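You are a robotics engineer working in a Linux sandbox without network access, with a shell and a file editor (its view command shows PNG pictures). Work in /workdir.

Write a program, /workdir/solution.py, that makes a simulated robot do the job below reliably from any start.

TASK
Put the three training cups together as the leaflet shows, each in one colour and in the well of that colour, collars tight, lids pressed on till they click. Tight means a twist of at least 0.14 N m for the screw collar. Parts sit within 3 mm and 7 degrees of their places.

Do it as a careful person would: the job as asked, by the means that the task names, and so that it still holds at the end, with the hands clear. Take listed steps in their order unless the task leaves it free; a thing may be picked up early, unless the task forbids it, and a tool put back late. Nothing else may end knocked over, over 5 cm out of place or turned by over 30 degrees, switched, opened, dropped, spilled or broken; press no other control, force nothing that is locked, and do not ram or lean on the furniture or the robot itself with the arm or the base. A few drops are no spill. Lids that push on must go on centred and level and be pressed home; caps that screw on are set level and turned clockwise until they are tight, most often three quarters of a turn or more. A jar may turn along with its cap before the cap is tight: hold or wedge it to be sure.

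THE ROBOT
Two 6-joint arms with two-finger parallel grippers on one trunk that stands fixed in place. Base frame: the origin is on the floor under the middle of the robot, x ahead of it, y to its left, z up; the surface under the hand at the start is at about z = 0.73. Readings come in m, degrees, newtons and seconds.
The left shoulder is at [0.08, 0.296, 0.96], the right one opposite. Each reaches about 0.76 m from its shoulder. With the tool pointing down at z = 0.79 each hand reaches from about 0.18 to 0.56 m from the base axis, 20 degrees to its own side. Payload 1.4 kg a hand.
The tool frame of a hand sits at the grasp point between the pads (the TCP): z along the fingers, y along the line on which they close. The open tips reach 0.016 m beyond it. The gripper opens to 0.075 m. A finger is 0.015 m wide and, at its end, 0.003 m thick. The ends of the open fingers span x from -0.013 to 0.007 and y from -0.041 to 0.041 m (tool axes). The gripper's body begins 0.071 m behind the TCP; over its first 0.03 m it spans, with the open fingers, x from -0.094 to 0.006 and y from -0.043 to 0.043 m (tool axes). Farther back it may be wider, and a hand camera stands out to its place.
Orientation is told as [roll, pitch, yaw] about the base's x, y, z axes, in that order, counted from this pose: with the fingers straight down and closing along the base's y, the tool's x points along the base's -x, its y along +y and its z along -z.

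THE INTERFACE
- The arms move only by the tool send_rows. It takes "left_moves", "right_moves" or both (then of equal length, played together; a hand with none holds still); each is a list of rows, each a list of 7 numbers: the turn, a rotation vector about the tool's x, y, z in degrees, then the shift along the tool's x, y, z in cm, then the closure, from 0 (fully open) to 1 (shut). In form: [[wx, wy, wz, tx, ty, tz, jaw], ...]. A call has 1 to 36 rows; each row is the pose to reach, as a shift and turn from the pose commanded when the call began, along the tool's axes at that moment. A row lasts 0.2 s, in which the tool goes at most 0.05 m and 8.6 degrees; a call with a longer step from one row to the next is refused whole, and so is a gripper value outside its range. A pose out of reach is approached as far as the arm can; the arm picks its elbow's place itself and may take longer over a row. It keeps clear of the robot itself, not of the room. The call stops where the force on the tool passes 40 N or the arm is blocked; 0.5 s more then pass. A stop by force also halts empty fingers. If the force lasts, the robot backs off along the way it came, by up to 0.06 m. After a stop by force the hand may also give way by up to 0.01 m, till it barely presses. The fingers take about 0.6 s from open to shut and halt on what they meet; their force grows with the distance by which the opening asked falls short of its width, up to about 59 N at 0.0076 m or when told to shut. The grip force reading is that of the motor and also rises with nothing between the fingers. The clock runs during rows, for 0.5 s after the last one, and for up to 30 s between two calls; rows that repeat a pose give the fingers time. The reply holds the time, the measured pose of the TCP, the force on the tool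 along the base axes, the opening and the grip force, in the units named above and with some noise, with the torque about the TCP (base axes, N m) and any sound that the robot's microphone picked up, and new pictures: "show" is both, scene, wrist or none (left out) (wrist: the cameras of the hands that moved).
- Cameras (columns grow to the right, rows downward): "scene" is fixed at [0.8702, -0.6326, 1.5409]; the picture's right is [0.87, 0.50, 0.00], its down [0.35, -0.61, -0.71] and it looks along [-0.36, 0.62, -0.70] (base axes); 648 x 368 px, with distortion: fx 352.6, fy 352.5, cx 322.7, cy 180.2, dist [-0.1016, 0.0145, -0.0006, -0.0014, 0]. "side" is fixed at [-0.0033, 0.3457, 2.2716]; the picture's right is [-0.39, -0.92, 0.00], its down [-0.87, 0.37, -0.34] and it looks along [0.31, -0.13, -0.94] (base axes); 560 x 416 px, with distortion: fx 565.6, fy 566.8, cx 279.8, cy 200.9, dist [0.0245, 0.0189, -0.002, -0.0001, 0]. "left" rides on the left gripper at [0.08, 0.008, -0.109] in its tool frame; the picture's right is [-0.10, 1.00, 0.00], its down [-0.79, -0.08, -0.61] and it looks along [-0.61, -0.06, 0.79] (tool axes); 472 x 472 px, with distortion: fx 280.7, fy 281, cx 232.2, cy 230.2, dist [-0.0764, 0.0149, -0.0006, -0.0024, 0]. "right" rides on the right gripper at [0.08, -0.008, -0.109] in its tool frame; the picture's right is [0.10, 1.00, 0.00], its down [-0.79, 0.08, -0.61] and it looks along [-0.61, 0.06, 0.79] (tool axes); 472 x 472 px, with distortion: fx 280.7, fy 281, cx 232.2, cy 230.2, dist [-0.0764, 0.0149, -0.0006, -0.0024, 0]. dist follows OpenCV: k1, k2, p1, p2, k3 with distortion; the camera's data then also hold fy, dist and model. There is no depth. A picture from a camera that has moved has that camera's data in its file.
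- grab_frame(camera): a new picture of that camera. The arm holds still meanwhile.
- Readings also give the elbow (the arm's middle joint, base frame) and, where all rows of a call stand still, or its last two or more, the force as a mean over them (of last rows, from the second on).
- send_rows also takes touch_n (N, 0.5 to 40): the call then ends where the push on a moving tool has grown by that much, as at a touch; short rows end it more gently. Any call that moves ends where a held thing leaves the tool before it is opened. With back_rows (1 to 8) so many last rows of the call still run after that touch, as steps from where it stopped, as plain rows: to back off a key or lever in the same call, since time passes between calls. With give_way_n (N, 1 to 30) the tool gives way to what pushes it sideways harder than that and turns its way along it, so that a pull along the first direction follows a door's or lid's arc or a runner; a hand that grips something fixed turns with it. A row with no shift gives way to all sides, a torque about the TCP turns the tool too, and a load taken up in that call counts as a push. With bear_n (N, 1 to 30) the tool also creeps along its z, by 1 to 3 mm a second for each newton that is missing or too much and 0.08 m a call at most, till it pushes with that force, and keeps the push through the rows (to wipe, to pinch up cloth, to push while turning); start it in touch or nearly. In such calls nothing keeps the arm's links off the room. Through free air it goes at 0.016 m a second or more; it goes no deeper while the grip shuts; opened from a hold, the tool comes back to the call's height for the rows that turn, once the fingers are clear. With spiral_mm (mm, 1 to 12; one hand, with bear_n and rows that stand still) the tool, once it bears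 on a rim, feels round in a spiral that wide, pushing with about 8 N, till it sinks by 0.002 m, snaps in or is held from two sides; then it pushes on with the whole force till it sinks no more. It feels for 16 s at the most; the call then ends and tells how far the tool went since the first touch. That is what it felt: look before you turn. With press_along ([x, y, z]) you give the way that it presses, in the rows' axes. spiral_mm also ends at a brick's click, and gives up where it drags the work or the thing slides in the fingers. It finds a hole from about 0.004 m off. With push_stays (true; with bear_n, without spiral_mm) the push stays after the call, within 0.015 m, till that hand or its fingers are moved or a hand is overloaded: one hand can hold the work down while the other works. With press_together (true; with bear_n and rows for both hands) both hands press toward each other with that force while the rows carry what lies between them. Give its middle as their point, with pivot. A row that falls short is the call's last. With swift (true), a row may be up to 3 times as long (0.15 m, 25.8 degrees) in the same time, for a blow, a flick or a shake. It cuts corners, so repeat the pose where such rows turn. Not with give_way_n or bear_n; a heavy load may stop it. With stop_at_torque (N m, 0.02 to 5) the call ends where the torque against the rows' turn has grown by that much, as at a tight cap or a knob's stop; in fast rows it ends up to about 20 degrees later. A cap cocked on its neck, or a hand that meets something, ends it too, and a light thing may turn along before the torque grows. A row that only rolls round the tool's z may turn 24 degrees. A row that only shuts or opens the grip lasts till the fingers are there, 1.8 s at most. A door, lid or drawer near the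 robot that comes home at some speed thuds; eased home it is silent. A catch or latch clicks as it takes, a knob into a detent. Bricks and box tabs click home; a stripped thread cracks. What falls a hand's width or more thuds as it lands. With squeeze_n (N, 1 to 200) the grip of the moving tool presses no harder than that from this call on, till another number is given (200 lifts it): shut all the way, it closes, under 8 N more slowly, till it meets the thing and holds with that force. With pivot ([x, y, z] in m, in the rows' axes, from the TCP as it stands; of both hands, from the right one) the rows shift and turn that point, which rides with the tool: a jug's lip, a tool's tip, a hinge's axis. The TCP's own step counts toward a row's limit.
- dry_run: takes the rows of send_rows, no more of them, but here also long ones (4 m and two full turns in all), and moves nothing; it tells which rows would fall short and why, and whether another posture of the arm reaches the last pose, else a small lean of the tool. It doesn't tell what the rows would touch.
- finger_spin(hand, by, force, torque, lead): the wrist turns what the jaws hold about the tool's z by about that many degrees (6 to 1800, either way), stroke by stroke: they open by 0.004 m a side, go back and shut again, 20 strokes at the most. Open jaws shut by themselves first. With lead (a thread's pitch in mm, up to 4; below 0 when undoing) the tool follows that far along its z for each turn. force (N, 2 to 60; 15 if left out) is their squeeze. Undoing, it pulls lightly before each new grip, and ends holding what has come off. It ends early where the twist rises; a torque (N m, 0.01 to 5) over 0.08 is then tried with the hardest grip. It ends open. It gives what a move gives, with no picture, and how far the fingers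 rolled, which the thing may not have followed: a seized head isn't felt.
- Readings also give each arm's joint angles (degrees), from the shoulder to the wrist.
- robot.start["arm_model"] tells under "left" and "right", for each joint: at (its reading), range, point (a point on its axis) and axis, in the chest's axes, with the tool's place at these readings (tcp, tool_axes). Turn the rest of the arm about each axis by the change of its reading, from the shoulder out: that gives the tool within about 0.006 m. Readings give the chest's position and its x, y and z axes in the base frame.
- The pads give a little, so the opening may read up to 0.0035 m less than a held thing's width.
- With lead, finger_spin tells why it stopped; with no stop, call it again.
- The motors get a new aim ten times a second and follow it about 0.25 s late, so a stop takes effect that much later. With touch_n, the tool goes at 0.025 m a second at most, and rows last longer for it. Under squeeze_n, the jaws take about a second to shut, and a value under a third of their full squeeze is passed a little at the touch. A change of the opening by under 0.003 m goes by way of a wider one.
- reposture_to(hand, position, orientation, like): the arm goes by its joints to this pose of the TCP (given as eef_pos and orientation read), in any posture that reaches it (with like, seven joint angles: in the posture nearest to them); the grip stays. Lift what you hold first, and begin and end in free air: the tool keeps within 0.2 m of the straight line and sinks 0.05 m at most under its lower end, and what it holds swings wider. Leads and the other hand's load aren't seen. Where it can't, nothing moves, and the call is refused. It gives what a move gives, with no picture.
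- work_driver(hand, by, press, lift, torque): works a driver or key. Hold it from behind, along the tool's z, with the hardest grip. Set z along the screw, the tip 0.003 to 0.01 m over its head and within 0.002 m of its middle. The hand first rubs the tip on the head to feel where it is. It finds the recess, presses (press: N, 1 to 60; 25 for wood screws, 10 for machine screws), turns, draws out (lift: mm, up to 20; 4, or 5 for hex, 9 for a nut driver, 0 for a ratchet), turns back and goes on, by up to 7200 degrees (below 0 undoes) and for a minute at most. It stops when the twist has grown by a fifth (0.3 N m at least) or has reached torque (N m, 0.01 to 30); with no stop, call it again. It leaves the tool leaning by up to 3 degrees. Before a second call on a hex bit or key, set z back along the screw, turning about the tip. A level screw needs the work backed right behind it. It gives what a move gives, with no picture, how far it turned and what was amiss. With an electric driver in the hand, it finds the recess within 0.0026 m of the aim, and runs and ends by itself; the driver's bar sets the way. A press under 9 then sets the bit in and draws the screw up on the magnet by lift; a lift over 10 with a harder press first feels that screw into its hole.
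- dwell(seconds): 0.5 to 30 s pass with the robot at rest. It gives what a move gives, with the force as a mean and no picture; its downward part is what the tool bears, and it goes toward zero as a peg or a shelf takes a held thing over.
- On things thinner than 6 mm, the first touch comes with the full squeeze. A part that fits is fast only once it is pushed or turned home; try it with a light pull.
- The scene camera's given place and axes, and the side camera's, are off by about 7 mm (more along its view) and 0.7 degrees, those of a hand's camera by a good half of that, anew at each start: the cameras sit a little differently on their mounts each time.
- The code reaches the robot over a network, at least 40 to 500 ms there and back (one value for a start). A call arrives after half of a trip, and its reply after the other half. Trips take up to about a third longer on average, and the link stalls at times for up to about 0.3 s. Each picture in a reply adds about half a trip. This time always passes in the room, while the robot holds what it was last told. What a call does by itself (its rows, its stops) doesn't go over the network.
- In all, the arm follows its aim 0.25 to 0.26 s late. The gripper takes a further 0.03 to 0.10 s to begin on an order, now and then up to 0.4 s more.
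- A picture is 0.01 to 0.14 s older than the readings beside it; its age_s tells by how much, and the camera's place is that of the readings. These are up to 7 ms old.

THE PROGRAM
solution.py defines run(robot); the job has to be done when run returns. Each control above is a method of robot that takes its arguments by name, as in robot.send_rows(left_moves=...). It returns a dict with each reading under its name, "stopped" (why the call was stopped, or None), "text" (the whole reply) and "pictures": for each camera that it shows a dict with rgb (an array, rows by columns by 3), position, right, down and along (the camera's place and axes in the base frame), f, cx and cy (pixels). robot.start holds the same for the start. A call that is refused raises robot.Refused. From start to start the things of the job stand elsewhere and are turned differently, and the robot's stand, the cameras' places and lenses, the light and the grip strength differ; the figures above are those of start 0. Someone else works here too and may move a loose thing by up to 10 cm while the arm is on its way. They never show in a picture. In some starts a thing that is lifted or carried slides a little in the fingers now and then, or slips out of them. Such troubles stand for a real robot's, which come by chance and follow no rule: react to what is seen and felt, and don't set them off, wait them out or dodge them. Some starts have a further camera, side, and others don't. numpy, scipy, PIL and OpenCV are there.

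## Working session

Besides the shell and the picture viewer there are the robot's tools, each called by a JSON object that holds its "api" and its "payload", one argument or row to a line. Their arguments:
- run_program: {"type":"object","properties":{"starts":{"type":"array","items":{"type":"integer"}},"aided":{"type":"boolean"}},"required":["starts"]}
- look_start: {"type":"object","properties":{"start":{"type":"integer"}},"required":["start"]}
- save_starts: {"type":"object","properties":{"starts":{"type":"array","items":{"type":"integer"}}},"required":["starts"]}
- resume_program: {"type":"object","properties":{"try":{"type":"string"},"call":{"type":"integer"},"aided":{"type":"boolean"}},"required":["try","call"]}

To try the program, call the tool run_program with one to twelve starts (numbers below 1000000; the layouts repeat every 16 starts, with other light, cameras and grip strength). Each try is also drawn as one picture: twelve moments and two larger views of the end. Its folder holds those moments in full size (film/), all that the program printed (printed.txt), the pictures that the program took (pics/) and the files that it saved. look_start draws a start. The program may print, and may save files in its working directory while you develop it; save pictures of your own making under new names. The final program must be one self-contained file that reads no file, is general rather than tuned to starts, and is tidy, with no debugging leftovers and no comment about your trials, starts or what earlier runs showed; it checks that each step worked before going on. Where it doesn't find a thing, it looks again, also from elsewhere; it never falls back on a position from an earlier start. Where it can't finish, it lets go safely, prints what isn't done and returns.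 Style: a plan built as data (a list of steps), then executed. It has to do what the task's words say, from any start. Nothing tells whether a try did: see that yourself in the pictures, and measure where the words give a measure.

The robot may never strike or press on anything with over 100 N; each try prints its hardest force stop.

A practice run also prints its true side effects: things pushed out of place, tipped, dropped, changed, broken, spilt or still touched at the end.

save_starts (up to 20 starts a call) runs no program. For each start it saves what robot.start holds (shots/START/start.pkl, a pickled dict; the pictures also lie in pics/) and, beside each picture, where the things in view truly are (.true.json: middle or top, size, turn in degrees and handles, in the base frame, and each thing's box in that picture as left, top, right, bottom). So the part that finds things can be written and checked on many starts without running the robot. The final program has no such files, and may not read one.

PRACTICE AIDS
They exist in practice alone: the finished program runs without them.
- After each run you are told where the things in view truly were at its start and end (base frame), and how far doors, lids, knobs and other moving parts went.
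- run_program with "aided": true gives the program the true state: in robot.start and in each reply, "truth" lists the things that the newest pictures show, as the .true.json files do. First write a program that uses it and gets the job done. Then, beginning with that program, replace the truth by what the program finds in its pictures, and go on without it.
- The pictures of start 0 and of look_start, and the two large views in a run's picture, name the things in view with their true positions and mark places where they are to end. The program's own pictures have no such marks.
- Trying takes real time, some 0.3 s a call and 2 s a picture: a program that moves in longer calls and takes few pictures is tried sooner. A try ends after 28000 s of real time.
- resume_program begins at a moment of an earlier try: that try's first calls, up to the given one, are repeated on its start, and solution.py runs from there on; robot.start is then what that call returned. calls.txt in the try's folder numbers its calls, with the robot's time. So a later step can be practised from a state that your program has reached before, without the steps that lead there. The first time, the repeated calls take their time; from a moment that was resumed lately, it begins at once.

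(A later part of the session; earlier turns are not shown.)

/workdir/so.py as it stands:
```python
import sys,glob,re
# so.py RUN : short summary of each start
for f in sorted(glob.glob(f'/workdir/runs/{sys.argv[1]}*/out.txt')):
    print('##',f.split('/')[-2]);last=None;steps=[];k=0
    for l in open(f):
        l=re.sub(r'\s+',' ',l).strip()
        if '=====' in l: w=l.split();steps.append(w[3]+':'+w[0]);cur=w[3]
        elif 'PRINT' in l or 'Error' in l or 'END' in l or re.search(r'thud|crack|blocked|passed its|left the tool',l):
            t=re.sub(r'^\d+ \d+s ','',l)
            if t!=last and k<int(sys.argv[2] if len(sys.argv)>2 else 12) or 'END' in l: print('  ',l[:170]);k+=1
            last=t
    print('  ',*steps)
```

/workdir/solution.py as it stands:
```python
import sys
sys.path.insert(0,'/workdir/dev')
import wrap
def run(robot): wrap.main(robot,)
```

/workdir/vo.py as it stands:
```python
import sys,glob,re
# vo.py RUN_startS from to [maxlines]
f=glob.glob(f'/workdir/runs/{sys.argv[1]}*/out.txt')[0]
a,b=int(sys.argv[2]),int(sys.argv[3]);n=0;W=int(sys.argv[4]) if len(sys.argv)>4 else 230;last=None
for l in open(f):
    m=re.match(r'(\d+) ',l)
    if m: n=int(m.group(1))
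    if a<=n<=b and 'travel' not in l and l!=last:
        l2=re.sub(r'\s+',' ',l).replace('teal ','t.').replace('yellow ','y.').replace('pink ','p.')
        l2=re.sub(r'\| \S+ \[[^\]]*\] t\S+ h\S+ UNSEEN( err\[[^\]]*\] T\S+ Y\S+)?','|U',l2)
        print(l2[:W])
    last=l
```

```bash
cd /workdir; python3 so.py 023 10
```

```text
## 023_start0
   169 448s PRINT put a spout on the yellow cup: the spout would not go on
   629 1633s PRINT set the lid on the yellow cup: the yellow lid is not to be seen in the fingers
   682 1758s END real 2174 cpu 99
   0:0 1:24 2:42 3:61 4:77 5:98 6:115 7:131 8:147 9:228 10:244 11:264 12:349 13:369 14:472 15:493 16:583 17:600 18:610 19:642 20:653 21:671 22:681
## 023_start1
   88 218s PRINT stand the pink cup in its well: the pink cup is not to be seen in the fingers
   144 343s PRINT put the ring on the teal cup: the teal ring would not go on
   462 1104s PRINT set the lid on the teal cup: the teal lid is not to be seen in the fingers
   518 1214s PRINT set the lid on the yellow cup: the yellow lid is not to be seen in the fingers
   553 1279s !! stopped in row 19 (right hand): the held thing left the tool; the commanded pose is now the measured one
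   555 1284s PRINT Not done: stand the pink cup in its well
   555 1284s PRINT Not done: put the ring on the pink cup
   555 1284s PRINT Not done: put a spout on the pink cup
   555 1284s PRINT Not done: set the collar on the pink cup
   555 1284s PRINT Not done: screw the pink collar tight
   555 1284s END real 1693 cpu 117
   0:0 1:24 2:41 3:72 4:122 5:171 7:187 8:208 10:233 11:251 12:334 13:353 16:446 18:500 22:553
## 023_start3
   188 547s PRINT put a spout on the teal cup: the spout would not go on
   584 1634s PRINT set the lid on the teal cup: the teal lid is not to be seen in the fingers
   683 1874s PRINT Not done: set the lid on the teal cup
   683 1874s PRINT Not done: press the teal lid till it clicks
   683 1874s END real 2239 cpu 99
   0:0 1:24 2:54 3:87 4:107 5:125 6:148 7:167 8:228 9:247 10:263 11:280 12:362 13:380 14:469 15:486 16:568 18:626 19:644 20:654 21:672 22:682
## 023_start6
   111 290s PRINT put the ring on the yellow cup: the yellow ring is not to be seen in the fingers
   195 495s PRINT put a spout on the teal cup: the spout would not go on
   438 1105s !! stopped in row 10 (right hand): the held thing left the tool; the commanded pose is now the measured one
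   438 1105s PRINT set the lid on the teal cup: the teal lid slipped out of the fingers
   458 1147s PRINT set the lid on the teal cup: the teal lid is not to be seen in the fingers
   512 1265s PRINT Not done: put the ring on the yellow cup
   512 1265s PRINT Not done: put a spout on the yellow cup
   512 1265s PRINT Not done: set the collar on the yellow cup
   512 1265s PRINT Not done: screw the yellow collar tight
   512 1265s PRINT Not done: set the lid on the teal cup
   512 1265s END real 1504 cpu 83
   0:0 1:24 2:41 3:59 4:79 5:96 6:145 7:170 9:206 10:226 11:243 14:327 15:347 16:430 20:483 21:501 22:511
## 023_start9
   191 468s PRINT put a spout on the pink cup: the spout would not go on
   207 506s !! stopped in row 6 (right hand): the held thing left the tool; the commanded pose is now the measured one
   207 506s PRINT set the collar on the teal cup: the teal collar slipped out of the fingers
   337 818s PRINT set the collar on the yellow cup: the yellow collar is not to be seen in the fingers
   540 1282s PRINT Not done: set the collar on the yellow cup
   540 1282s PRINT Not done: screw the yellow collar tight
   540 1282s PRINT Not done: set the lid on the yellow cup
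   540 1282s PRINT Not done: press the yellow lid till it clicks
   540 1282s END real 1582 cpu 77
   0:0 1:24 2:43 3:59 4:78 5:102 6:118 7:134 8:151 9:166 10:200 11:233 12:319 14:371 15:388 16:468 17:501 20:511 21:528 22:539
```

```bash
cd /workdir && python3 vo.py 023_start0 264 349 210 | grep -v "creep\|closed\|regain" | sed 's/| t.cup.*//' | head -50; python3 vo.py 023_start0 583 642 200 | grep -v "creep\|closed"
```

```text
264 697s look r | t.collar [453.5 133.6 839.6] t0.7 h43 q0.79/106 err[-2.6 -1.5 1.1] T0 Y1.0 
264 697s ===== 11 screw the t.collar tight real 747 cpu 43 
264 697s stroke left [10.0 50.0 -70.0] 
268 710s look l | t.collar [452.8 132.6 838.9] t0.1 h43 q0.78/96 err[-3.2 -2.4 0.4] T0 Y1.0 | t.ring [453.1 132.8 828.1] t0.4 h90 q0.87/85 err[-2.8 -2.3 1.6] T0 Y-91.0 |U 
274 727s twist 0.00 1.00 F11 {'stop_at_torque': 0.2} False 
277 735s look l | t.collar [452.4 133.7 838.4] t0.1 h43 q0.72/88 err[-3.6 -2.3 -0.1] T0 Y-119.0 | t.ring [452.8 133.6 828.1] t0.3 h-95 q0.85/80 err[-3.0 -2.4 1.6] T0 Y-94.0 
283 750s twist 0.00 1.00 F11 {'stop_at_torque': 0.2} False 
286 758s look l | t.collar [452.1 133.3 837.1] t0.1 h43 q0.72/87 err[-3.9 -2.7 -0.4] T0 Y122.0 | t.ring [452.7 133.3 828.1] t0.4 h-96 q0.84/75 err[-3.2 -2.7 1.6] T0 Y-95.0 
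291 771s twist 0.00 1.00 F11 {'stop_at_torque': 0.2} False 
294 779s look l | t.collar [451.2 133.7 836.2] t0.2 h44 q0.67/90 err[-3.8 -2.4 -0.3] T0 Y3.0 | t.ring [451.8 133.6 828.1] t0.2 h-100 q0.82/80 err[-2.2 -2.4 1.6] T0 Y-98.0 
300 795s twist 0.00 1.00 F11 {'stop_at_torque': 0.2} False 
303 803s look l | t.collar [450.9 133.1 835.3] t0.2 h44 q0.72/87 err[-4.1 -2.9 -0.2] T0 Y-117.0 | t.ring [451.4 132.9 828.1] t0.2 h-102 q0.85/81 err[-2.5 -3.0 1.6] T0 Y-99.0 
308 819s twist 0.00 1.00 F28 {'stop_at_torque': 0.2} False 
311 827s look l | t.collar [451.2 134.0 834.3] t0.3 h44 q0.70/88 err[-3.8 -2.1 -0.2] T0 Y123.0 | t.ring [451.6 133.8 828.1] t0.3 h-103 q0.84/82 err[-2.3 -2.1 1.6] T0 Y-101.0 
317 847s twist 0.00 1.00 F28 {'stop_at_torque': 0.2} False 
320 856s look l | t.collar [451.1 134.1 833.1] t0.4 h44 q0.70/86 err[-3.9 -2.0 -0.4] T0 Y4.0 | t.ring [451.5 133.9 828.1] t0.4 h-105 q0.84/83 err[-2.4 -3.0 1.6] T0 Y-103.0 
323 864s !! stopped in row 12 (left hand): the torque grew by the amount asked; the commanded pose is now the measured one 
324 866s twist 0.00 1.00 F28 {'stop_at_torque': 0.2} True 
328 874s look l | t.collar [452.0 132.5 832.6] t0.3 h44 q0.71/82 err[-4.0 -1.6 0.1] T0 Y-56.0 | t.ring [452.3 132.3 828.0] t0.5 h-101 q0.83/85 err[-3.5 -0.6 1.6] T0 Y-104.0 
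334 888s twist 0.00 0.33 F28 {'stop_at_torque': 0.6000000000000001} False 
337 895s look l | t.collar [451.2 134.1 832.5] t0.3 h44 q0.73/79 err[-3.9 -1.9 0.0] T0 Y-95.0 | t.ring [451.3 134.2 828.1] t0.6 h36 q0.84/103 err[-3.5 -2.7 1.6] T0 Y-142.0 
340 902s look l | t.collar [451.3 134.6 832.6] t0.1 h44 q0.72/77 err[-3.7 -1.4 0.1] T0 Y-95.0 | t.ring [451.4 134.8 828.1] t0.3 h37 q0.80/80 err[-3.5 -2.2 1.6] T0 Y-142.0 
345 912s twist 0.45 0.00 F0 {} False 
348 917s look l | t.collar [451.6 132.3 832.7] t0.1 h44 q0.70/76 err[-3.4 -1.7 0.2] T0 Y-42.0 | t.ring [451.7 132.4 828.1] t0.3 h91 q0.85/80 err[-3.2 -1.5 1.6] T0 Y-90.0 |U 
349 921s ===== 12 set the collar on the y.cup real 1085 cpu 54 
349 921s plan y.collar [681.8 -350.0 738.7] t19.5 h-8 UNSEEN err[1.0 -6.0 -0.5] T20 Y-126.0 r [679.3 -348.8 756.8] q[14 95 2] d0.479 lean41 b60 w52 c1.3 -> False 
583 1514s ===== 16 set the lid on the t.cup real 1927 cpu 85 
583 1514s plan t.lid [593.0 -387.4 741.2] t1.7 h2 UNSEEN err[-2.5 -4.2 0.7] T0 Y44.0 r [586.1 -385.8 763.5] q[ 4 93 3] d0.406 lean37 b35 w50 c0.5 -> False 
585 1520s look r | t.lid [593.0 -387.4 741.2] t1.8 h3 q0.90/80 err[-2.5 -4.2 0.6] T0 Y44.0 |U 
590 1532s look r | t.lid [588.1 -386.8 764.9] t0.4 h4 q0.75/57 err[-2.0 -2.9 1.4] T1 Y45.0 |U grip [-0.2 0.3 -1.0] [-1.1 0.3 -0.7] w48.8 
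590 1532s placing r [447.8 127.2 879.7] q[35 93 4] d0.476 lean35 
592 1541s look r | t.lid [455.1 128.7 897.3] t1.9 h58 q0.67/62 err[-4.4 -2.6 0.8] T2 Y100.0 | t.collar [451.4 131.2 832.8] t0.5 h45 q0.63/83 err[-3.5 -2.7 0.3] T0 Y-42.0 grip [4.8 0.1 5.4] [-0.0 -1.1 
594 1545s look r | t.lid [451.0 130.6 885.2] t0.6 h62 q0.67/55 err[-3.8 -2.3 -0.3] T1 Y102.0 | t.collar [451.5 131.2 832.8] t0.5 h45 q0.67/74 err[-3.4 -2.7 0.3] T0 Y-42.0 grip [4.6 0.1 6.1] [-1.0 -0.9
596 1549s look r | t.lid [453.0 131.5 869.5] t1.0 h60 q0.67/51 err[-3.2 -2.7 0.0] T0 Y100.0 | t.collar [451.5 131.2 832.8] t0.5 h45 q0.67/55 err[-3.4 -2.7 0.3] T0 Y-42.0 grip [4.4 0.1 6.2] [-1.0 -1.5 
597 1553s let go 
600 1557s look r | t.lid [450.7 130.6 853.4] t0.7 h62 q0.91/61 err[-4.5 -3.5 0.9] T0 Y100.0 | t.collar [451.8 131.9 832.8] t0.6 h45 q0.67/30 err[-3.1 -1.9 0.3] T0 Y-42.0 
600 1557s ===== 17 press the t.lid till it clicks real 1968 cpu 87 
600 1557s stroke left [15.0 -20.0 -20.0] 
603 1568s look l | t.lid [451.2 131.6 852.2] t0.1 h62 q0.87/59 err[-3.8 -2.4 -0.3] T0 Y100.0 |U 
606 1578s !! heard: snap 
607 1580s let go 
610 1585s look l | t.lid [450.4 131.6 851.3] t2.3 h63 q0.84/59 err[-4.3 -1.8 -0.2] T0 Y101.0 |U 
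610 1585s ===== 18 set the lid on the y.cup real 1997 cpu 88 
610 1585s plan y.lid [555.2 -99.5 741.2] t0.3 h-2 q0.92/37 err[-2.9 -2.4 0.7] T0 Y89.0 r [551.6 -104.8 768.7] q[ 18 69 -35] d0.428 lean35 b35 w50 c1.1 -> False 
614 1597s look r | y.lid [555.2 -99.4 741.1] t0.3 h-2 q0.86/80 err[-2.8 -2.3 0.6] T0 Y89.0 |U 
619 1609s look r | y.lid [549.7 -100.4 765.7] t0.3 h-2 q0.56/60 err[-3.2 -2.4 1.2] T1 Y89.0 |U grip [0.3 0.0 -0.5] [-0.1 -0.8 -0.3] w49.1 
619 1609s placing r [448.5 33.4 885.6] q[27 87 -4] d0.421 lean34 
621 1616s look r | y.lid [453.5 37.5 893.0] t0.2 h-14 q0.61/60 err[-4.5 -2.5 0.5] T1 Y78.0 | y.collar [452.2 37.2 832.7] t0.2 h47 q0.66/80 err[-3.8 -1.8 0.2] T0 Y-127.0 grip [0.3 0.1 -0.0] [-0.2 -1.5 
623 1621s look r | y.lid [452.2 38.9 885.5] t0.5 h-15 q0.57/56 err[-3.6 -2.0 0.0] T0 Y78.0 | y.collar [452.3 37.1 832.7] t0.2 h47 q0.69/78 err[-3.7 -1.9 0.2] T0 Y-127.0 grip [0.5 0.1 0.2] [-0.1 -1.2 -
625 1625s look r |U | y.collar [452.3 37.0 832.7] t0.2 h47 q0.73/43 err[-3.7 -1.9 0.2] T0 Y-127.0 grip [0.5 0.1 0.2] [-0.1 -1.2 -0.2] w48.7 
627 1629s look r |U | y.collar [452.2 37.1 832.7] t0.2 h47 q0.71/45 err[-3.7 -1.8 0.2] T0 Y-127.0 grip [0.5 0.1 0.2] [-0.1 -1.2 -0.2] w48.7 
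629 1633s look r |U | y.collar [452.3 37.1 832.7] t0.2 h47 q0.71/46 err[-3.7 -1.8 0.2] T0 Y-127.0 grip [0.5 0.1 0.2] [-0.1 -1.2 -0.2] w48.7 
629 1633s PRINT set the lid on the y.cup: the y.lid is not to be seen in the fingers 
630 1635s placing r [448.6 33.4 886.3] q[27 87 -4] d0.423 lean34 
632 1638s look r | y.lid [451.0 37.7 886.6] t1.2 h-15 q0.58/56 err[-3.7 -2.1 0.1] T0 Y78.0 | y.collar [452.3 37.1 832.7] t0.2 h47 q0.64/77 err[-3.7 -1.9 0.2] T0 Y-127.0 grip [0.5 0.1 0.4] [-0.2 -0.8 -
634 1642s look r | y.lid [453.5 36.8 886.9] t0.4 h-15 q0.57/56 err[-3.6 -2.3 0.4] T1 Y78.0 | y.collar [452.3 37.1 832.7] t0.2 h47 q0.67/79 err[-3.7 -1.8 0.2] T0 Y-127.0 grip [0.3 0.1 0.5] [-0.3 -1.2 -
636 1647s look r |U | y.collar [452.3 37.1 832.7] t0.2 h47 q0.69/56 err[-3.7 -1.8 0.2] T0 Y-127.0 grip [0.3 0.1 0.5] [-0.3 -1.2 -0.3] w48.7 
638 1651s look r | y.lid [452.0 36.3 864.6] t0.2 h-15 q0.55/48 err[-4.0 -1.8 0.1] T0 Y78.0 | y.collar [452.3 37.1 832.7] t0.2 h47 q0.69/43 err[-3.7 -1.8 0.2] T0 Y-127.0 grip [0.1 0.1 0.4] [-0.3 -1.8 -
639 1654s let go 
642 1659s look r | y.lid [451.5 35.6 853.4] t0.3 h-16 q0.76/61 err[-4.5 -3.5 0.9] T0 Y77.0 |U 
642 1659s ===== 19 press the y.lid till it clicks real 2077 cpu 94 
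642 1659s stroke left [15.0 -30.0 -30.0] 
```

```bash
cd /workdir && ls && wc -l src/*.py && cat build.sh sol.sh && cat dev/wrap.py
```

```text
G.pkl
__pycache__
arm_start0_left.pkl
arm_start0_right.pkl
arm_start10_left.pkl
arm_start10_right.pkl
arm_start13_left.pkl
arm_start13_right.pkl
arm_start3_left.pkl
arm_start3_right.pkl
build.sh
c1.py
cams.pkl
cups.py
dev
dt_004_start0_left.pkl
dt_004_start0_right.pkl
dt_004_start10_left.pkl
dt_004_start10_right.pkl
dt_004_start13_left.pkl
dt_004_start13_right.pkl
dt_004_start3_left.pkl
dt_004_start3_right.pkl
ed.py
f1.py
f2.py
fing.pkl
kin0.py
lab
lp.py
mont.py
o1.txt
o2.txt
pics
pix.npy
rl.py
runs
rv.py
s1.py
s10.py
s2.py
s3.py
s4.py
s5.py
s6.py
s7.py
s8.py
s9.py
shots
so.py
sol.sh
solution.py
sq.sh
src
start0
t1.py
t10.py
t11.py
t2.py
t3.py
t4.py
t5.py
t6.py
t7.py
t8.py
t9.py
tr.py
v
vo.py
  213 src/p1_geo.py
  190 src/p2_shapes.py
  321 src/p3_vision.py
  408 src/p4_world.py
  294 src/p5_plan.py
  601 src/p6_exec.py
 2027 total
cd /workdir; cat src/p*.py > cups.py
# usage: sol.sh "args of main"
cd /workdir; sh build.sh; cat > solution.py <<EOF
import sys
sys.path.insert(0,'/workdir/dev')
import wrap
def run(robot): wrap.main(robot,$1)
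EOF
python3 -c "import cups"
"""dev wrapper: traces cups.py, saves snapshots for resume"""
import sys,os,time,pickle,re,traceback,builtins,json
os.environ['OMP_NUM_THREADS']=os.environ['OPENBLAS_NUM_THREADS']='1'
sys.path.insert(0,'/workdir')
import numpy as np,cv2
cv2.setNumThreads(1)
import cups as C
from cups import *
KIND={'training cup':'cup','handle ring':'ring','drinking spout':'spout','screw collar':'collar','cup lid':'lid','cup holder':'holder'}
MID={'cup':.049,'ring':-.0245,'spout':.019,'collar':.0125,'lid':.0175,'holder':.0135}
def mid(p): return p.pose[:3,3]+p.pose[:3,2]*MID[p.kind]
def f1(a,k=1000): return '['+' '.join('%.1f'%(v*k) for v in a)+']'
class Rob:
    def __init__(s,r,n=0): s.r=r;s.start=r.start;s.Refused=r.Refused;s.n=n;s.last=r.start;s.log=open('log.pk','wb')
    def send_rows(s,**k):
        r=s.r.send_rows(**k);s.n+=1;s.last=r
        q={a:b for a,b in r.items() if a!='pictures'};q['pictures']={c:{a:b for a,b in p.items() if a!='rgb'} for c,p in r.get('pictures',{}).items()}
        pickle.dump((s.n,k,q),s.log);s.log.flush()
        ex=[l for l in r['text'].split('\n') if not re.match(r'(left_|right_|chest|time_s|taken|stops so far|truth|(left|right) joints allow)',l)]
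        if ex: say('   !!',*ex)
        return r
    def reposture_to(s,**k):
        try: r=s.r.reposture_to(**k)
        except s.Refused as e: s.n+=1;say('   !! regain refused',e);raise
        s.n+=1;s.last=dict(r,truth=s.last.get('truth',[]));say('    regain',r['stopped']);return r
F=None;R=None;T0=time.time()
def say(*a): builtins.print(R.n,'%.0fs'%R.last['time_s'],*a,file=F,flush=True)
def truth_of(p):
    c=[t for t in R.last.get('truth',[]) if KIND.get(t['name'])==p.kind]
    if not c or p.pose is None: return None
    t=min(c,key=lambda t:np.linalg.norm(mid(p)-t['centre']))
    return t if np.linalg.norm(mid(p)-t['centre'])<.03 else None
def show(p):
    if p.pose is None: return f'{p} LOST'
    t=truth_of(p)
    return f"{p} {f1(p.pose[:3,3])} t{tilt_of(p.pose)/DEG:.1f} h{heading_of(p.pose)/DEG:.0f} "+('q%.2f/%d'%(p.seen.quality,p.seen.count) if p.seen else 'UNSEEN')+(f" err{f1(mid(p)-t['centre'])} T{t['tilt']} Y{t['yaw']}" if t else '')
FOCUS=[]
def patch(cls,name,pre=None,post=None):
    f=getattr(cls,name)
    def g(*a,**k):
        if pre: pre(*a,**k)
        r=f(*a,**k)
        if post: post(r,*a,**k)
        return r
    setattr(cls,name,g)
def desc(side,M):
    q,d=joints(side,M);return f'{side[0]} {f1(M[:3,3])} q{np.round(q[3:]/DEG).astype(int)} d{d:.3f} lean{math.acos(-M[2,2])/DEG:.0f}'
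def focus(job):
    out=[]
    for k in FOCUS:
        p=job.world.holder if k[0]=='holder' else job.chosen.get(k)
        if p: out.append(p)
    return out
def install(job):
    w=job.world;old={}
    def obs_pre(s,v):
        old.clear();old.update({p:p.pose is not None and p.middle for p in s.parts})
        if SAVE: pickle.dump(s,open('w/%04d_%s.pk'%(R.n,v.side),'wb'))
    def obs_post(r,s,v):
        ch=[('+' if old[p] is False else '-' if p.pose is None else '~')+str(p) for p in s.parts if (old[p] is False)!=(p.pose is None) or p.pose is not None and p is not s.held and np.linalg.norm(p.middle-old[p])>.012]
        say('  look',v.side[0],*ch,'|',' | '.join(show(p) for p in focus(job)),*(['grip',f1(offset(s.grip,s.hold.grip)[:3]),f1(offset(s.grip,s.hold.grip)[3:],1/DEG),'w%.1f'%(v.opening*1000)] if s.held else []))
    patch(World,'observe',obs_pre,obs_post)
    patch(Planner,'transfer',None,lambda r,s,p,*a:say(' plan',show(p),desc(r.side,p.pose@r.grasp.pose),'b%.0f w%.0f c%.1f'%(math.acos(-r.grasp.pose[2,2])/DEG,r.grasp.width*1000,r.cost),'->',r.rest is not None and f1(r.rest[:3,3])))
    patch(Planner,'placing',None,lambda r,s,*a:say(' placing',None if r is None else desc(w.hold.side,r@inverse(w.grip))))
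    patch(Planner,'stroke',None,lambda r,s,*a:say(' stroke',r[0],f1(r[1:],1/DEG)))
    patch(Arm,'creep',None,lambda r,s,*p,**k:say('    creep',*k,f1(s.error(p[-1])[:3]),f1(s.error(p[-1])[3:],1/DEG),'F',s.reply[s.side+'_contact_force']))
    patch(Arm,'travel',None,lambda r,s,p:say('    travel',desc(s.side,p),f1(s.error(p)[:3])))
    patch(Arm,'close',None,lambda r,s,*a:say('    closed %.1f'%(s.width*1000)))
    patch(Job,'twist',None,lambda r,s,arm,h,a,b,f,**k:say('   twist %.2f %.2f F%d'%(a,b,f),k,bool(r)))
    patch(Job,'let_go',lambda s,arm:say('    let go'))
SAVE=True
def main(robot,resume=None,stop=None,only=None):
    global F,R,FOCUS
    F=open('out.txt','w');R=Rob(robot);os.makedirs('w',exist_ok=True)
    C.print=lambda *a:say('PRINT',*a)
    job=Job(R);first=0
    if resume:
        first,R.n,w,arms,ch=pickle.load(open(resume,'rb'));job.world=w;job.chosen=ch
        for s,d in arms.items(): job.arms[s].__dict__.update(d,world=w,reply=robot.start)
    install(job);att=Job.attempt;steps=[s for st in C.PLAN for s in st]
    def attempt(j,step):
        i=steps.index(step) if step in steps else 99
        if i<first or stop and i>=stop or only and i not in only: return True
        pickle.dump((i,R.n,j.world,{s:{k:v for k,v in a.__dict__.items() if k not in('robot','world','reply')} for s,a in j.arms.items()},j.chosen),open('w/step%02d_%d.pk'%(i,R.n),'wb'))
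        a=step.arguments;c=step.colour
        FOCUS[:]=[] if c is None else [(a[0],c),(SEATS[a[0]].base,c)] if len(a)==2 else [('collar',c),('ring',c),('cup',c)] if 'screw' in step.text else [('lid',c),('collar',c)]
        say('=====',i,step.text,'real %.0f cpu %.0f'%(time.time()-T0,time.process_time()));r=att(j,step)
        if i==0:
            for p in j.world.parts: say('   ',show(p))
        return r
    Job.attempt=attempt;C.Job=type('J',(),{'__new__':lambda *a:job})
    try: C.run(R)
    except Exception: traceback.print_exc(file=F)
    say('END real %.0f cpu %.0f'%(time.time()-T0,time.process_time()))
    for p in job.world.parts: say('   ',show(p))
```

```bash
cd /workdir && cat src/p1_geo.py src/p2_shapes.py
```

```text
"""Put three training cups together in their holder with a two-armed robot.

The hand cameras find the parts by fitting their outlines to picture edges. One
Kalman filter holds the parts' poses and the arms' reading errors. The job is a
list of steps; each is planned from the newest estimate, done, and checked.
"""
import contextlib
import functools
import math
from collections import namedtuple
from dataclasses import dataclass

import cv2
import numpy as np
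from scipy import fft
from scipy.spatial import cKDTree
from scipy.spatial.transform import Rotation

MM = 1e-3
DEG = math.pi / 180
UP = np.array([0.0, 0.0, 1.0])

TABLE_Z = 0.730
BOARD_Z = 0.741
TEAL, YELLOW, PINK, WHITE = range(4)
COLOUR_NAMES = ("teal", "yellow", "pink", "white")


class Trouble(Exception):
    """A step did not go as planned."""


# ---------------------------------------------------------------- geometry

def unit(v):
    return v / (np.linalg.norm(v, axis=-1, keepdims=True) + 1e-12)


def cross(a, b):
    a, b = np.asarray(a, float), np.asarray(b, float)
    return a[..., [1, 2, 0]] * b[..., [2, 0, 1]] - a[..., [2, 0, 1]] * b[..., [1, 2, 0]]


def turn(vector):
    """Rotation matrix of a rotation vector."""
    x, y, z = (float(part) for part in vector)
    angle = math.sqrt(x * x + y * y + z * z) + 1e-12
    a, b, c = math.sin(angle) / angle, 2 * (math.sin(angle / 2) / angle) ** 2, math.cos(angle)
    return np.array([[c + b * x * x, b * x * y - a * z, b * x * z + a * y],
                     [b * x * y + a * z, c + b * y * y, b * y * z - a * x],
                     [b * x * z - a * y, b * y * z + a * x, c + b * z * z]])


def turn_vector(matrix):
    (xx, xy, xz), (yx, yy, yz), (zx, zy, zz) = matrix.tolist()
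    axis, cos = np.array([zy - yz, xz - zx, yx - xy]) / 2, (xx + yy + zz - 1) / 2
    if cos < -0.99:
        return Rotation.from_matrix(matrix).as_rotvec()
    sin = math.hypot(*axis) + 1e-12
    return axis * math.atan2(sin, cos) / sin


def frame(axes=None, origin=(0, 0, 0)):
    pose = np.eye(4)
    if axes is not None:
        pose[:3, :3] = axes
    pose[:3, 3] = origin
    return pose


def shift(x=0.0, y=0.0, z=0.0):
    return frame(origin=(x, y, z))


def spin(angle):
    return frame(turn((0, 0, angle)))


def inverse(pose):
    return frame(pose[:3, :3].T, -pose[:3, :3].T @ pose[:3, 3])


def carry(pose, points):
    """Points moved by one pose or by a stack of poses."""
    return points @ np.swapaxes(pose[..., :3, :3], -1, -2) + pose[..., None, :3, 3]


def nudge(pose, step):
    """The pose shifted by step[:3] and turned about its own origin by step[3:]."""
    return frame(turn(step[3:]) @ pose[:3, :3], pose[:3, 3] + step[:3])


def offset(pose, base):
    """The step that nudges base onto pose."""
    return np.r_[pose[:3, 3] - base[:3, 3], turn_vector(pose[:3, :3] @ base[:3, :3].T)]


def lever(arm):
    """Matrix that turns a step about one point into the step about a point `arm` away."""
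    matrix = np.eye(6)
    matrix[:3, 3:] = cross(arm, np.eye(3))
    return matrix


def tilt_of(pose):
    return math.acos(np.clip(pose[2, 2], -1, 1))


def heading_of(pose):
    """Direction of the pose's y axis seen from above, counted from the base's y."""
    return math.atan2(-pose[0, 1], pose[1, 1])


def wrapped(angle, period=2 * math.pi):
    return (angle + period / 2) % period - period / 2


def spread(across, height, tilt, heading):
    """Covariance of a pose from its standard deviations."""
    return np.diag(np.array([across, across, height, tilt, tilt, heading]) ** 2)


# ---------------------------------------------------------------- arm kinematics

SIDES = {"left": 1, "right": -1}
POINTING_DOWN = np.diag([-1.0, 1.0, -1.0])
JOINT_RANGE = np.array([[-148, 148], [-88, 118], [2, 175], [-88, 88], [2, 178], [-118, 118]]) * DEG
JOINT_STIFFNESS = np.array([80, 80, 80, 10, 5, 5])
UPPER_ARM, FOREARM, WRIST_LINK = 0.264, np.array([0.245, 0.0, 0.06]), 0.074
WRIST_TO_TCP = np.array([-0.044, 0.0, -0.1663])


def shoulder(side):
    return np.array([0.06, 0.3 * SIDES[side], 0.96])


def hand_axes(heading, pitch):
    """Tool axes with the fingers pointing `pitch` out from straight down, toward `heading`."""
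    return turn((0, 0, heading)) @ turn((0, -pitch, 0)) @ POINTING_DOWN


def chain(side, q):
    """Tool pose, joint axes and points on them for the joint angles q."""
    sign = SIDES[side]
    links = (((0, 0, -sign), q[0], (0.02, 0, 0)),
             ((0, 1, 0), q[1], (0, 0, UPPER_ARM)),
             ((0, 1, 0), q[2] - math.pi / 2, FOREARM),
             ((0, 1, 0), q[3] - math.pi / 2, (0, 0, -WRIST_LINK)),
             ((sign, 0, 0), q[4] - math.pi / 2, (0, 0, 0)),
             ((0, 0, sign), q[5], WRIST_TO_TCP))
    rotation, point, axes, points = np.eye(3), shoulder(side), [], []
    for axis, angle, link in links:
        axes.append(rotation @ axis)
        points.append(point)
        rotation = rotation @ turn(np.multiply(axis, angle))
        point = point + rotation @ link
    return frame(rotation @ POINTING_DOWN, point), np.array(axes), np.array(points)


def joints(side, pose):
    """Joint angles for one tool pose or a stack, and the shoulder-to-wrist stretch."""
    sign = SIDES[side]
    axes = pose[..., :3, :3] @ POINTING_DOWN
    wrist = pose[..., :3, 3] - axes @ WRIST_TO_TCP - shoulder(side)
    swing = np.arctan2(wrist[..., 1], wrist[..., 0])
    cos, sin = np.cos(swing)[..., None], np.sin(swing)[..., None]
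    ahead = cos * axes[..., 0, :] + sin * axes[..., 1, :]
    aside = cos * axes[..., 1, :] - sin * axes[..., 0, :]
    pitch = np.arctan2(ahead[..., 2], axes[..., 2, 2])
    out = np.hypot(wrist[..., 0], wrist[..., 1]) - 0.02 + WRIST_LINK * np.sin(pitch)
    rise = wrist[..., 2] + WRIST_LINK * np.cos(pitch)
    stretch, fore = np.hypot(out, rise), np.linalg.norm(FOREARM)
    bend = np.arccos(np.clip((stretch ** 2 - UPPER_ARM ** 2 - fore ** 2) / (2 * UPPER_ARM * fore), -1, 1))
    lift = np.arctan2(out, rise) - np.arctan2(fore * np.sin(bend), UPPER_ARM + fore * np.cos(bend))
    elbow = bend + math.atan2(FOREARM[2], FOREARM[0])
    q = np.stack([-sign * swing, lift, elbow, pitch - lift - elbow + math.pi,
                  math.pi / 2 - sign * np.arcsin(np.clip(aside[..., 2], -1, 1)),
                  sign * np.arctan2(aside[..., 0], aside[..., 1])], -1)
    return q, stretch


def jacobian(side, pose):
    """Step of the tool for each joint's turn (6 x 6), and the joints' points."""
    _, axes, points = chain(side, joints(side, pose)[0])
    return np.r_[cross(axes, pose[:3, 3] - points).T, axes.T], points


def tool_reading(reply, side):
    axes = Rotation.from_euler("xyz", reply[side + "_orientation"], degrees=True).as_matrix()
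    return frame(axes @ POINTING_DOWN, reply[side + "_eef_pos"])


# The true tool pose is the reading nudged by error_basis @ errors. The errors are: the
# tool's seat (6), joint zeros (6), sag under gravity (4), the stand (6), and a small
# remainder (6) that is forgotten as the arm moves on.
ERROR_MEAN = np.r_[np.zeros(6), np.array([0, -0.6, 0.6, 1.5, 0.3, 0]) * DEG,
                   np.array([2.2, -2.4, 6.5, 6.3]) * DEG,
                   np.array([6, 0, -8]) * MM, np.array([0, -0.7, 0]) * DEG, np.zeros(6)]
ERROR_SIZE = np.r_[[3 * MM] * 3, [0.5 * DEG] * 3, np.array([0.5, 1, 1, 2.2, 2, 2.2]) * DEG,
                   np.array([1.5, 3, 3.5, 3.5]) * DEG,
                   [7 * MM] * 3, [0.5 * DEG] * 3, [0.6 * MM] * 3, [0.15 * DEG] * 3]
ERROR_COUNT = len(ERROR_MEAN)


def error_basis(side, pose):
    columns, points = jacobian(side, pose)
    hand = pose[:3, 3] - 0.13 * pose[:3, 2]
    loads = ((1, (0.6 * points[2] + 0.5 * points[3] + 0.5 * hand) / 1.6),
             (2, (points[3] + hand) / 2), (3, hand), (4, hand))
    sag = [columns[:, j] * (cross(centre - points[j], -UP) @ columns[3:, j]) for j, centre in loads]
    return np.c_[np.kron(np.eye(2), pose[:3, :3]), columns, np.array(sag).T,
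                 lever(pose[:3, 3] - points[0]), np.eye(6)]


# ---------------------------------------------------------------- shapes

RAY_STEPS = np.linspace(0, 1, 48, dtype=np.float32) ** 1.3


def circle(count):
    angles = (np.arange(count) + 0.5) * 2 * math.pi / count
    return np.c_[np.cos(angles), np.sin(angles), np.zeros(count)]


def along(a, b, spacing):
    """Evenly spaced points between a and b."""
    count = max(1, round(np.linalg.norm(b - a) / spacing))
    return a + (b - a) * (np.arange(count)[:, None] + 0.5) / count


def box_points(low, high, spacing):
    """Points on the faces of a box."""
    ticks = [np.linspace(a, b, int((b - a) / spacing) + 2) for a, b in zip(low, high)]
    grid = np.stack(np.meshgrid(*ticks), -1).reshape(-1, 3)
    return grid[(np.isclose(grid, low) | np.isclose(grid, high)).any(1)]


class Shape:
    """A solid of revolution about z from its (radius, height) profile, with optional handles."""
    CELL = 0.25 * MM
    TUBE = 4 * MM

    def __init__(self, profile, handle=()):
        self.profile = np.array(profile, float) * MM
        self.handle = np.array(handle, float).reshape(-1, 2) * MM
        ends = np.roll(self.profile, -1, 0)
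        normals = unit((ends - self.profile)[:, ::-1] * (1, -1))
        self.section = np.zeros((520, 160), np.uint8)
        corners = np.round((self.profile + (0, 0.01)) / self.CELL * 16).astype(np.int32)
        cv2.fillPoly(self.section, [corners], 1, shift=4)

        out, rims, flanks = circle(56), [], []
        for i, (radius, height) in enumerate(self.profile):
            before, after = normals[i - 1], normals[i]
            if radius > MM:
                convex = before[0] * after[1] > before[1] * after[0]
                rims.append(np.c_[radius * out + height * UP, before[0] * out + before[1] * UP,
                                  after[0] * out + after[1] * UP, cross(UP, out),
                                  np.tile([convex, before @ after < 0.5], (len(out), 1))])
            if after[0] > 0.2:
                flanks += [[*point, *after, sign] for sign in (1, -1)
                           for point in along(self.profile[i], ends[i], 3 * MM)]
        self.rims, self.flanks = np.concatenate(rims), np.array(flanks)

        tubes = [[0, sign * y, z, 0, sign * (b - a)[0], (b - a)[1]] for sign in (1, -1)
                 for a, b in zip(self.handle, self.handle[1:]) for y, z in along(a, b, 3 * MM)]
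        self.tubes = np.array(tubes).reshape(-1, 6)
        sketch = np.full((200, 160), 255, np.uint8)
        cv2.polylines(sketch, [np.round((self.handle + (0, 0.08)) * 2000).astype(np.int32)], False, 0)
        self.tube_distance = cv2.distanceTransform(sketch, cv2.DIST_L2, 5) / 2000

        self.cloud = self.surface(4 * MM)
        self.centre = UP * (self.cloud[:, 2].min() + self.cloud[:, 2].max()) / 2
        self.radius = np.linalg.norm(self.cloud - self.centre, axis=1).max() + MM

    def surface(self, spacing):
        patches = []
        for a, b in zip(self.profile, np.roll(self.profile, -1, 0)):
            if a[0] + b[0] > MM:
                for radius, height in np.r_[[a], along(a, b, spacing)]:
                    patches.append(radius * circle(int(2 * math.pi * radius / spacing) + 1) + height * UP)
        for a, b in zip(self.handle, self.handle[1:]):
            normal = unit(np.array([0, a[1] - b[1], b[0] - a[0]]))
            hoop = self.TUBE * circle(int(0.026 / spacing)) @ np.array([(1, 0, 0), normal, (0, 0, 0)])
            for y, z in along(a, b + unit(b - a) * 3 * MM, spacing):
                patches += [(hoop + (0, y, z)) * (1, sign, 1) for sign in (1, -1)]
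        return np.concatenate(patches)

    def contains(self, x, y, z):
        column = np.minimum(np.sqrt(x * x + y * y) / self.CELL + 0.5, 159).astype(int)
        solid = self.section[np.clip((z + 0.01) / self.CELL + 0.5, 0, 519).astype(int), column] > 0
        if len(self.handle):
            gap = self.tube_distance[np.clip((z + 0.08) * 2000 + 0.5, 0, 199).astype(int),
                                     np.minimum(np.abs(y) * 2000 + 0.5, 159).astype(int)]
            solid |= gap * gap + x * x < (self.TUBE - 0.4 * MM) ** 2
        return solid

    def outline(self, eye, colour):
        """Edge points that face the eye: places, tangents, normals, silhouette flags, colours."""
        point, before, after, tangent, (convex, sharp) = *np.split(self.rims[:, :12], 4, 1), self.rims[:, 12:].T > 0
        first, second = (((eye - point) * normal).sum(1) > 0 for normal in (before, after))
        grazed = convex & (first != second)
        rims = np.c_[point, tangent, unit(before + after), grazed][grazed | (sharp & first & second)]

        radius, height, out, up, sign = self.flanks.T
        cos = (radius - up * (eye[2] - height) / out) / max(math.hypot(eye[0], eye[1]), 1e-6)
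        angle = math.atan2(eye[1], eye[0]) + sign * np.arccos(np.clip(cos, -1, 1))
        x, y = np.cos(angle), np.sin(angle)
        flanks = np.c_[radius * x, radius * y, height, -up * x, -up * y, out,
                       out * x, out * y, up, np.ones(len(x))][np.abs(cos) < 1]

        point, tangent = self.tubes[:, :3], unit(self.tubes[:, 3:])
        normal = unit(cross(tangent, eye - point))
        tubes = [np.c_[point + self.TUBE * n, tangent, n, np.ones(len(n))] for n in (normal, -normal)]
        rows = np.concatenate([rims, flanks, *tubes])
        return rows[:, :3], rows[:, 3:6], rows[:, 6:9], rows[:, 9] > 0, np.full(len(rows), colour)


class HolderShape:
    """The wooden holder: three wells, each with a coloured floor and a coloured dot."""
    HALF = np.array([42 * MM, 145 * MM])
    TOP, FLOOR, WELL, PITCH = 27 * MM, 7.4 * MM, 27 * MM, 95 * MM
    handle = ()

    def __init__(self):
        rows = []
        for colour in (TEAL, YELLOW, PINK):
            well = self.well(colour)
            for centre, radius, count, tint in ((well * (1, 1, 0) + self.TOP * UP, self.WELL, 48, -1),
                                                (well + 0.1 * MM * UP, 20 * MM, 40, colour),
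                                                ((-34.3 * MM, well[1], self.TOP + 0.1 * MM), 4.7 * MM, 16, colour)):
                out = circle(count)
                rows.append(np.c_[centre + radius * out, cross(UP, out), out if tint >= 0 else -out,
                                  np.full(count, tint)])
        for out in np.array([(1, 0, 0), (-1, 0, 0), (0, 1, 0), (0, -1, 0)], float):
            middle = out * np.r_[self.HALF, 0] + self.TOP * UP
            half = cross(UP, out) * np.r_[self.HALF - 15 * MM, 0]
            rows.append(np.array([[*point, *unit(half), *out, -1]
                                  for point in along(middle - half, middle + half, 6 * MM)]))
        self.rows = np.concatenate(rows)
        self.cloud = box_points(np.r_[-self.HALF, 0], np.r_[self.HALF, self.TOP], 6 * MM)
        self.centre, self.radius = UP * self.TOP / 2, 0.152

    def well(self, colour):
        return np.array([0, self.PITCH * (1 - colour), self.FLOOR])

    def contains(self, x, y, z):
        aside = y - np.clip(np.round(y / self.PITCH), -1, 1) * self.PITCH
        hollow = (x * x + aside * aside < self.WELL ** 2) & (z > self.FLOOR)
        return (np.abs(x) < self.HALF[0]) & (np.abs(y) < self.HALF[1]) & (z > 0) & (z < self.TOP) & ~hollow

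    def outline(self, eye, colour):
        rows = self.rows
        return rows[:, :3], rows[:, 3:6], rows[:, 6:9], rows[:, 9] >= 0, rows[:, 9].astype(int)


def blocks(shape, starts, directions, length=1.0):
    """Which of the rays, given in the shape's frame, run into it."""
    middle = ((shape.centre - starts) * directions).sum(1)
    square = shape.radius ** 2 - ((shape.centre - starts) ** 2).sum(1) + middle ** 2
    half = np.sqrt(np.maximum(square, 0))
    near, far = np.maximum(middle - half, 0.8 * MM), np.minimum(middle + half, length)
    hit = (square > 0) & (far > near)
    if hit.any():
        first = (starts[hit] + near[hit, None] * directions[hit]).T.astype(np.float32)
        run = ((far - near)[hit, None] * directions[hit]).T.astype(np.float32)
        hit[hit] = shape.contains(*(first[..., None] + run[..., None] * RAY_STEPS)).any(1)
    return hit


SHAPES = {
    "cup": Shape([(0, 0), (24, 0), (25.9, 2.5), (25.9, 80.1), (21.1, 80), (21.1, 83), (21.7, 85), (21.7, 95.3),
                  (20.8, 97.8), (18.3, 97.8), (18.3, 3), (0, 3)]),
    "ring": Shape([(22.2, 0), (28, 0), (28, 4.1), (22.2, 4.1)],
                  [(30, 0.2), (45.5, -1.4), (50.4, -17.9), (50.3, -25.2), (43.5, -51)]),
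    "spout": Shape([(0, 0), (16, 0), (16, 6.3), (21, 6.3), (21, 7.4), (12.7, 7.4), (12.6, 17.4), (8, 24),
                    (7.4, 34.4), (6.4, 36.5), (3.5, 38), (0, 38)]),
    "collar": Shape([(22, 0), (26.2, 0), (26.3, 17.2), (20.7, 17.2), (20.6, 25.2), (13.5, 25.1),
                     (13.4, 16), (22, 16)]),
    "lid": Shape([(22, 0), (24.9, 0), (24.9, 26.2), (24, 29.7), (22.2, 32.4), (19.3, 34.4), (15.9, 35),
                  (0, 35), (0, 32), (22, 29)]),
    "peg": Shape([(0, 0), (25.5, 0), (25.5, 55), (21, 55), (21, 62), (0, 62)]),
    "floor": Shape([(0, 0), (20, 0), (20, 1), (0, 1)]),
    "holder": HolderShape(),
}
ASSEMBLY = ("cup", "ring", "spout", "collar", "lid")

# Ways a part may lie: tilt, number of directions to try, over which angle, and whether it is usual.
LIES = {
    "cup": ((0, 1, 360, True), (90, 24, 360, False)),
    "ring": ((0, 18, 180, True), (65, 36, 360, True), (180, 18, 180, False)),
    "spout": ((0, 1, 360, True), (22, 6, 360, True), (115, 12, 360, False)),
    "collar": ((0, 1, 360, True), (20, 6, 360, True), (90, 12, 360, False), (180, 1, 360, False)),
    "lid": ((0, 1, 360, True), (20, 6, 360, True), (90, 12, 360, False), (180, 1, 360, False)),
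}


def resting(kind, tilt, heading, level, x=0.0, y=0.0):
    """Pose of a part that touches the given level, its middle over (x, y)."""
    shape, axes = SHAPES[kind], turn((0, 0, heading)) @ turn((0, tilt, 0))
    middle = axes @ shape.centre
    return frame(axes, (x - middle[0], y - middle[1], level - (shape.cloud @ axes[2]).min()))
```

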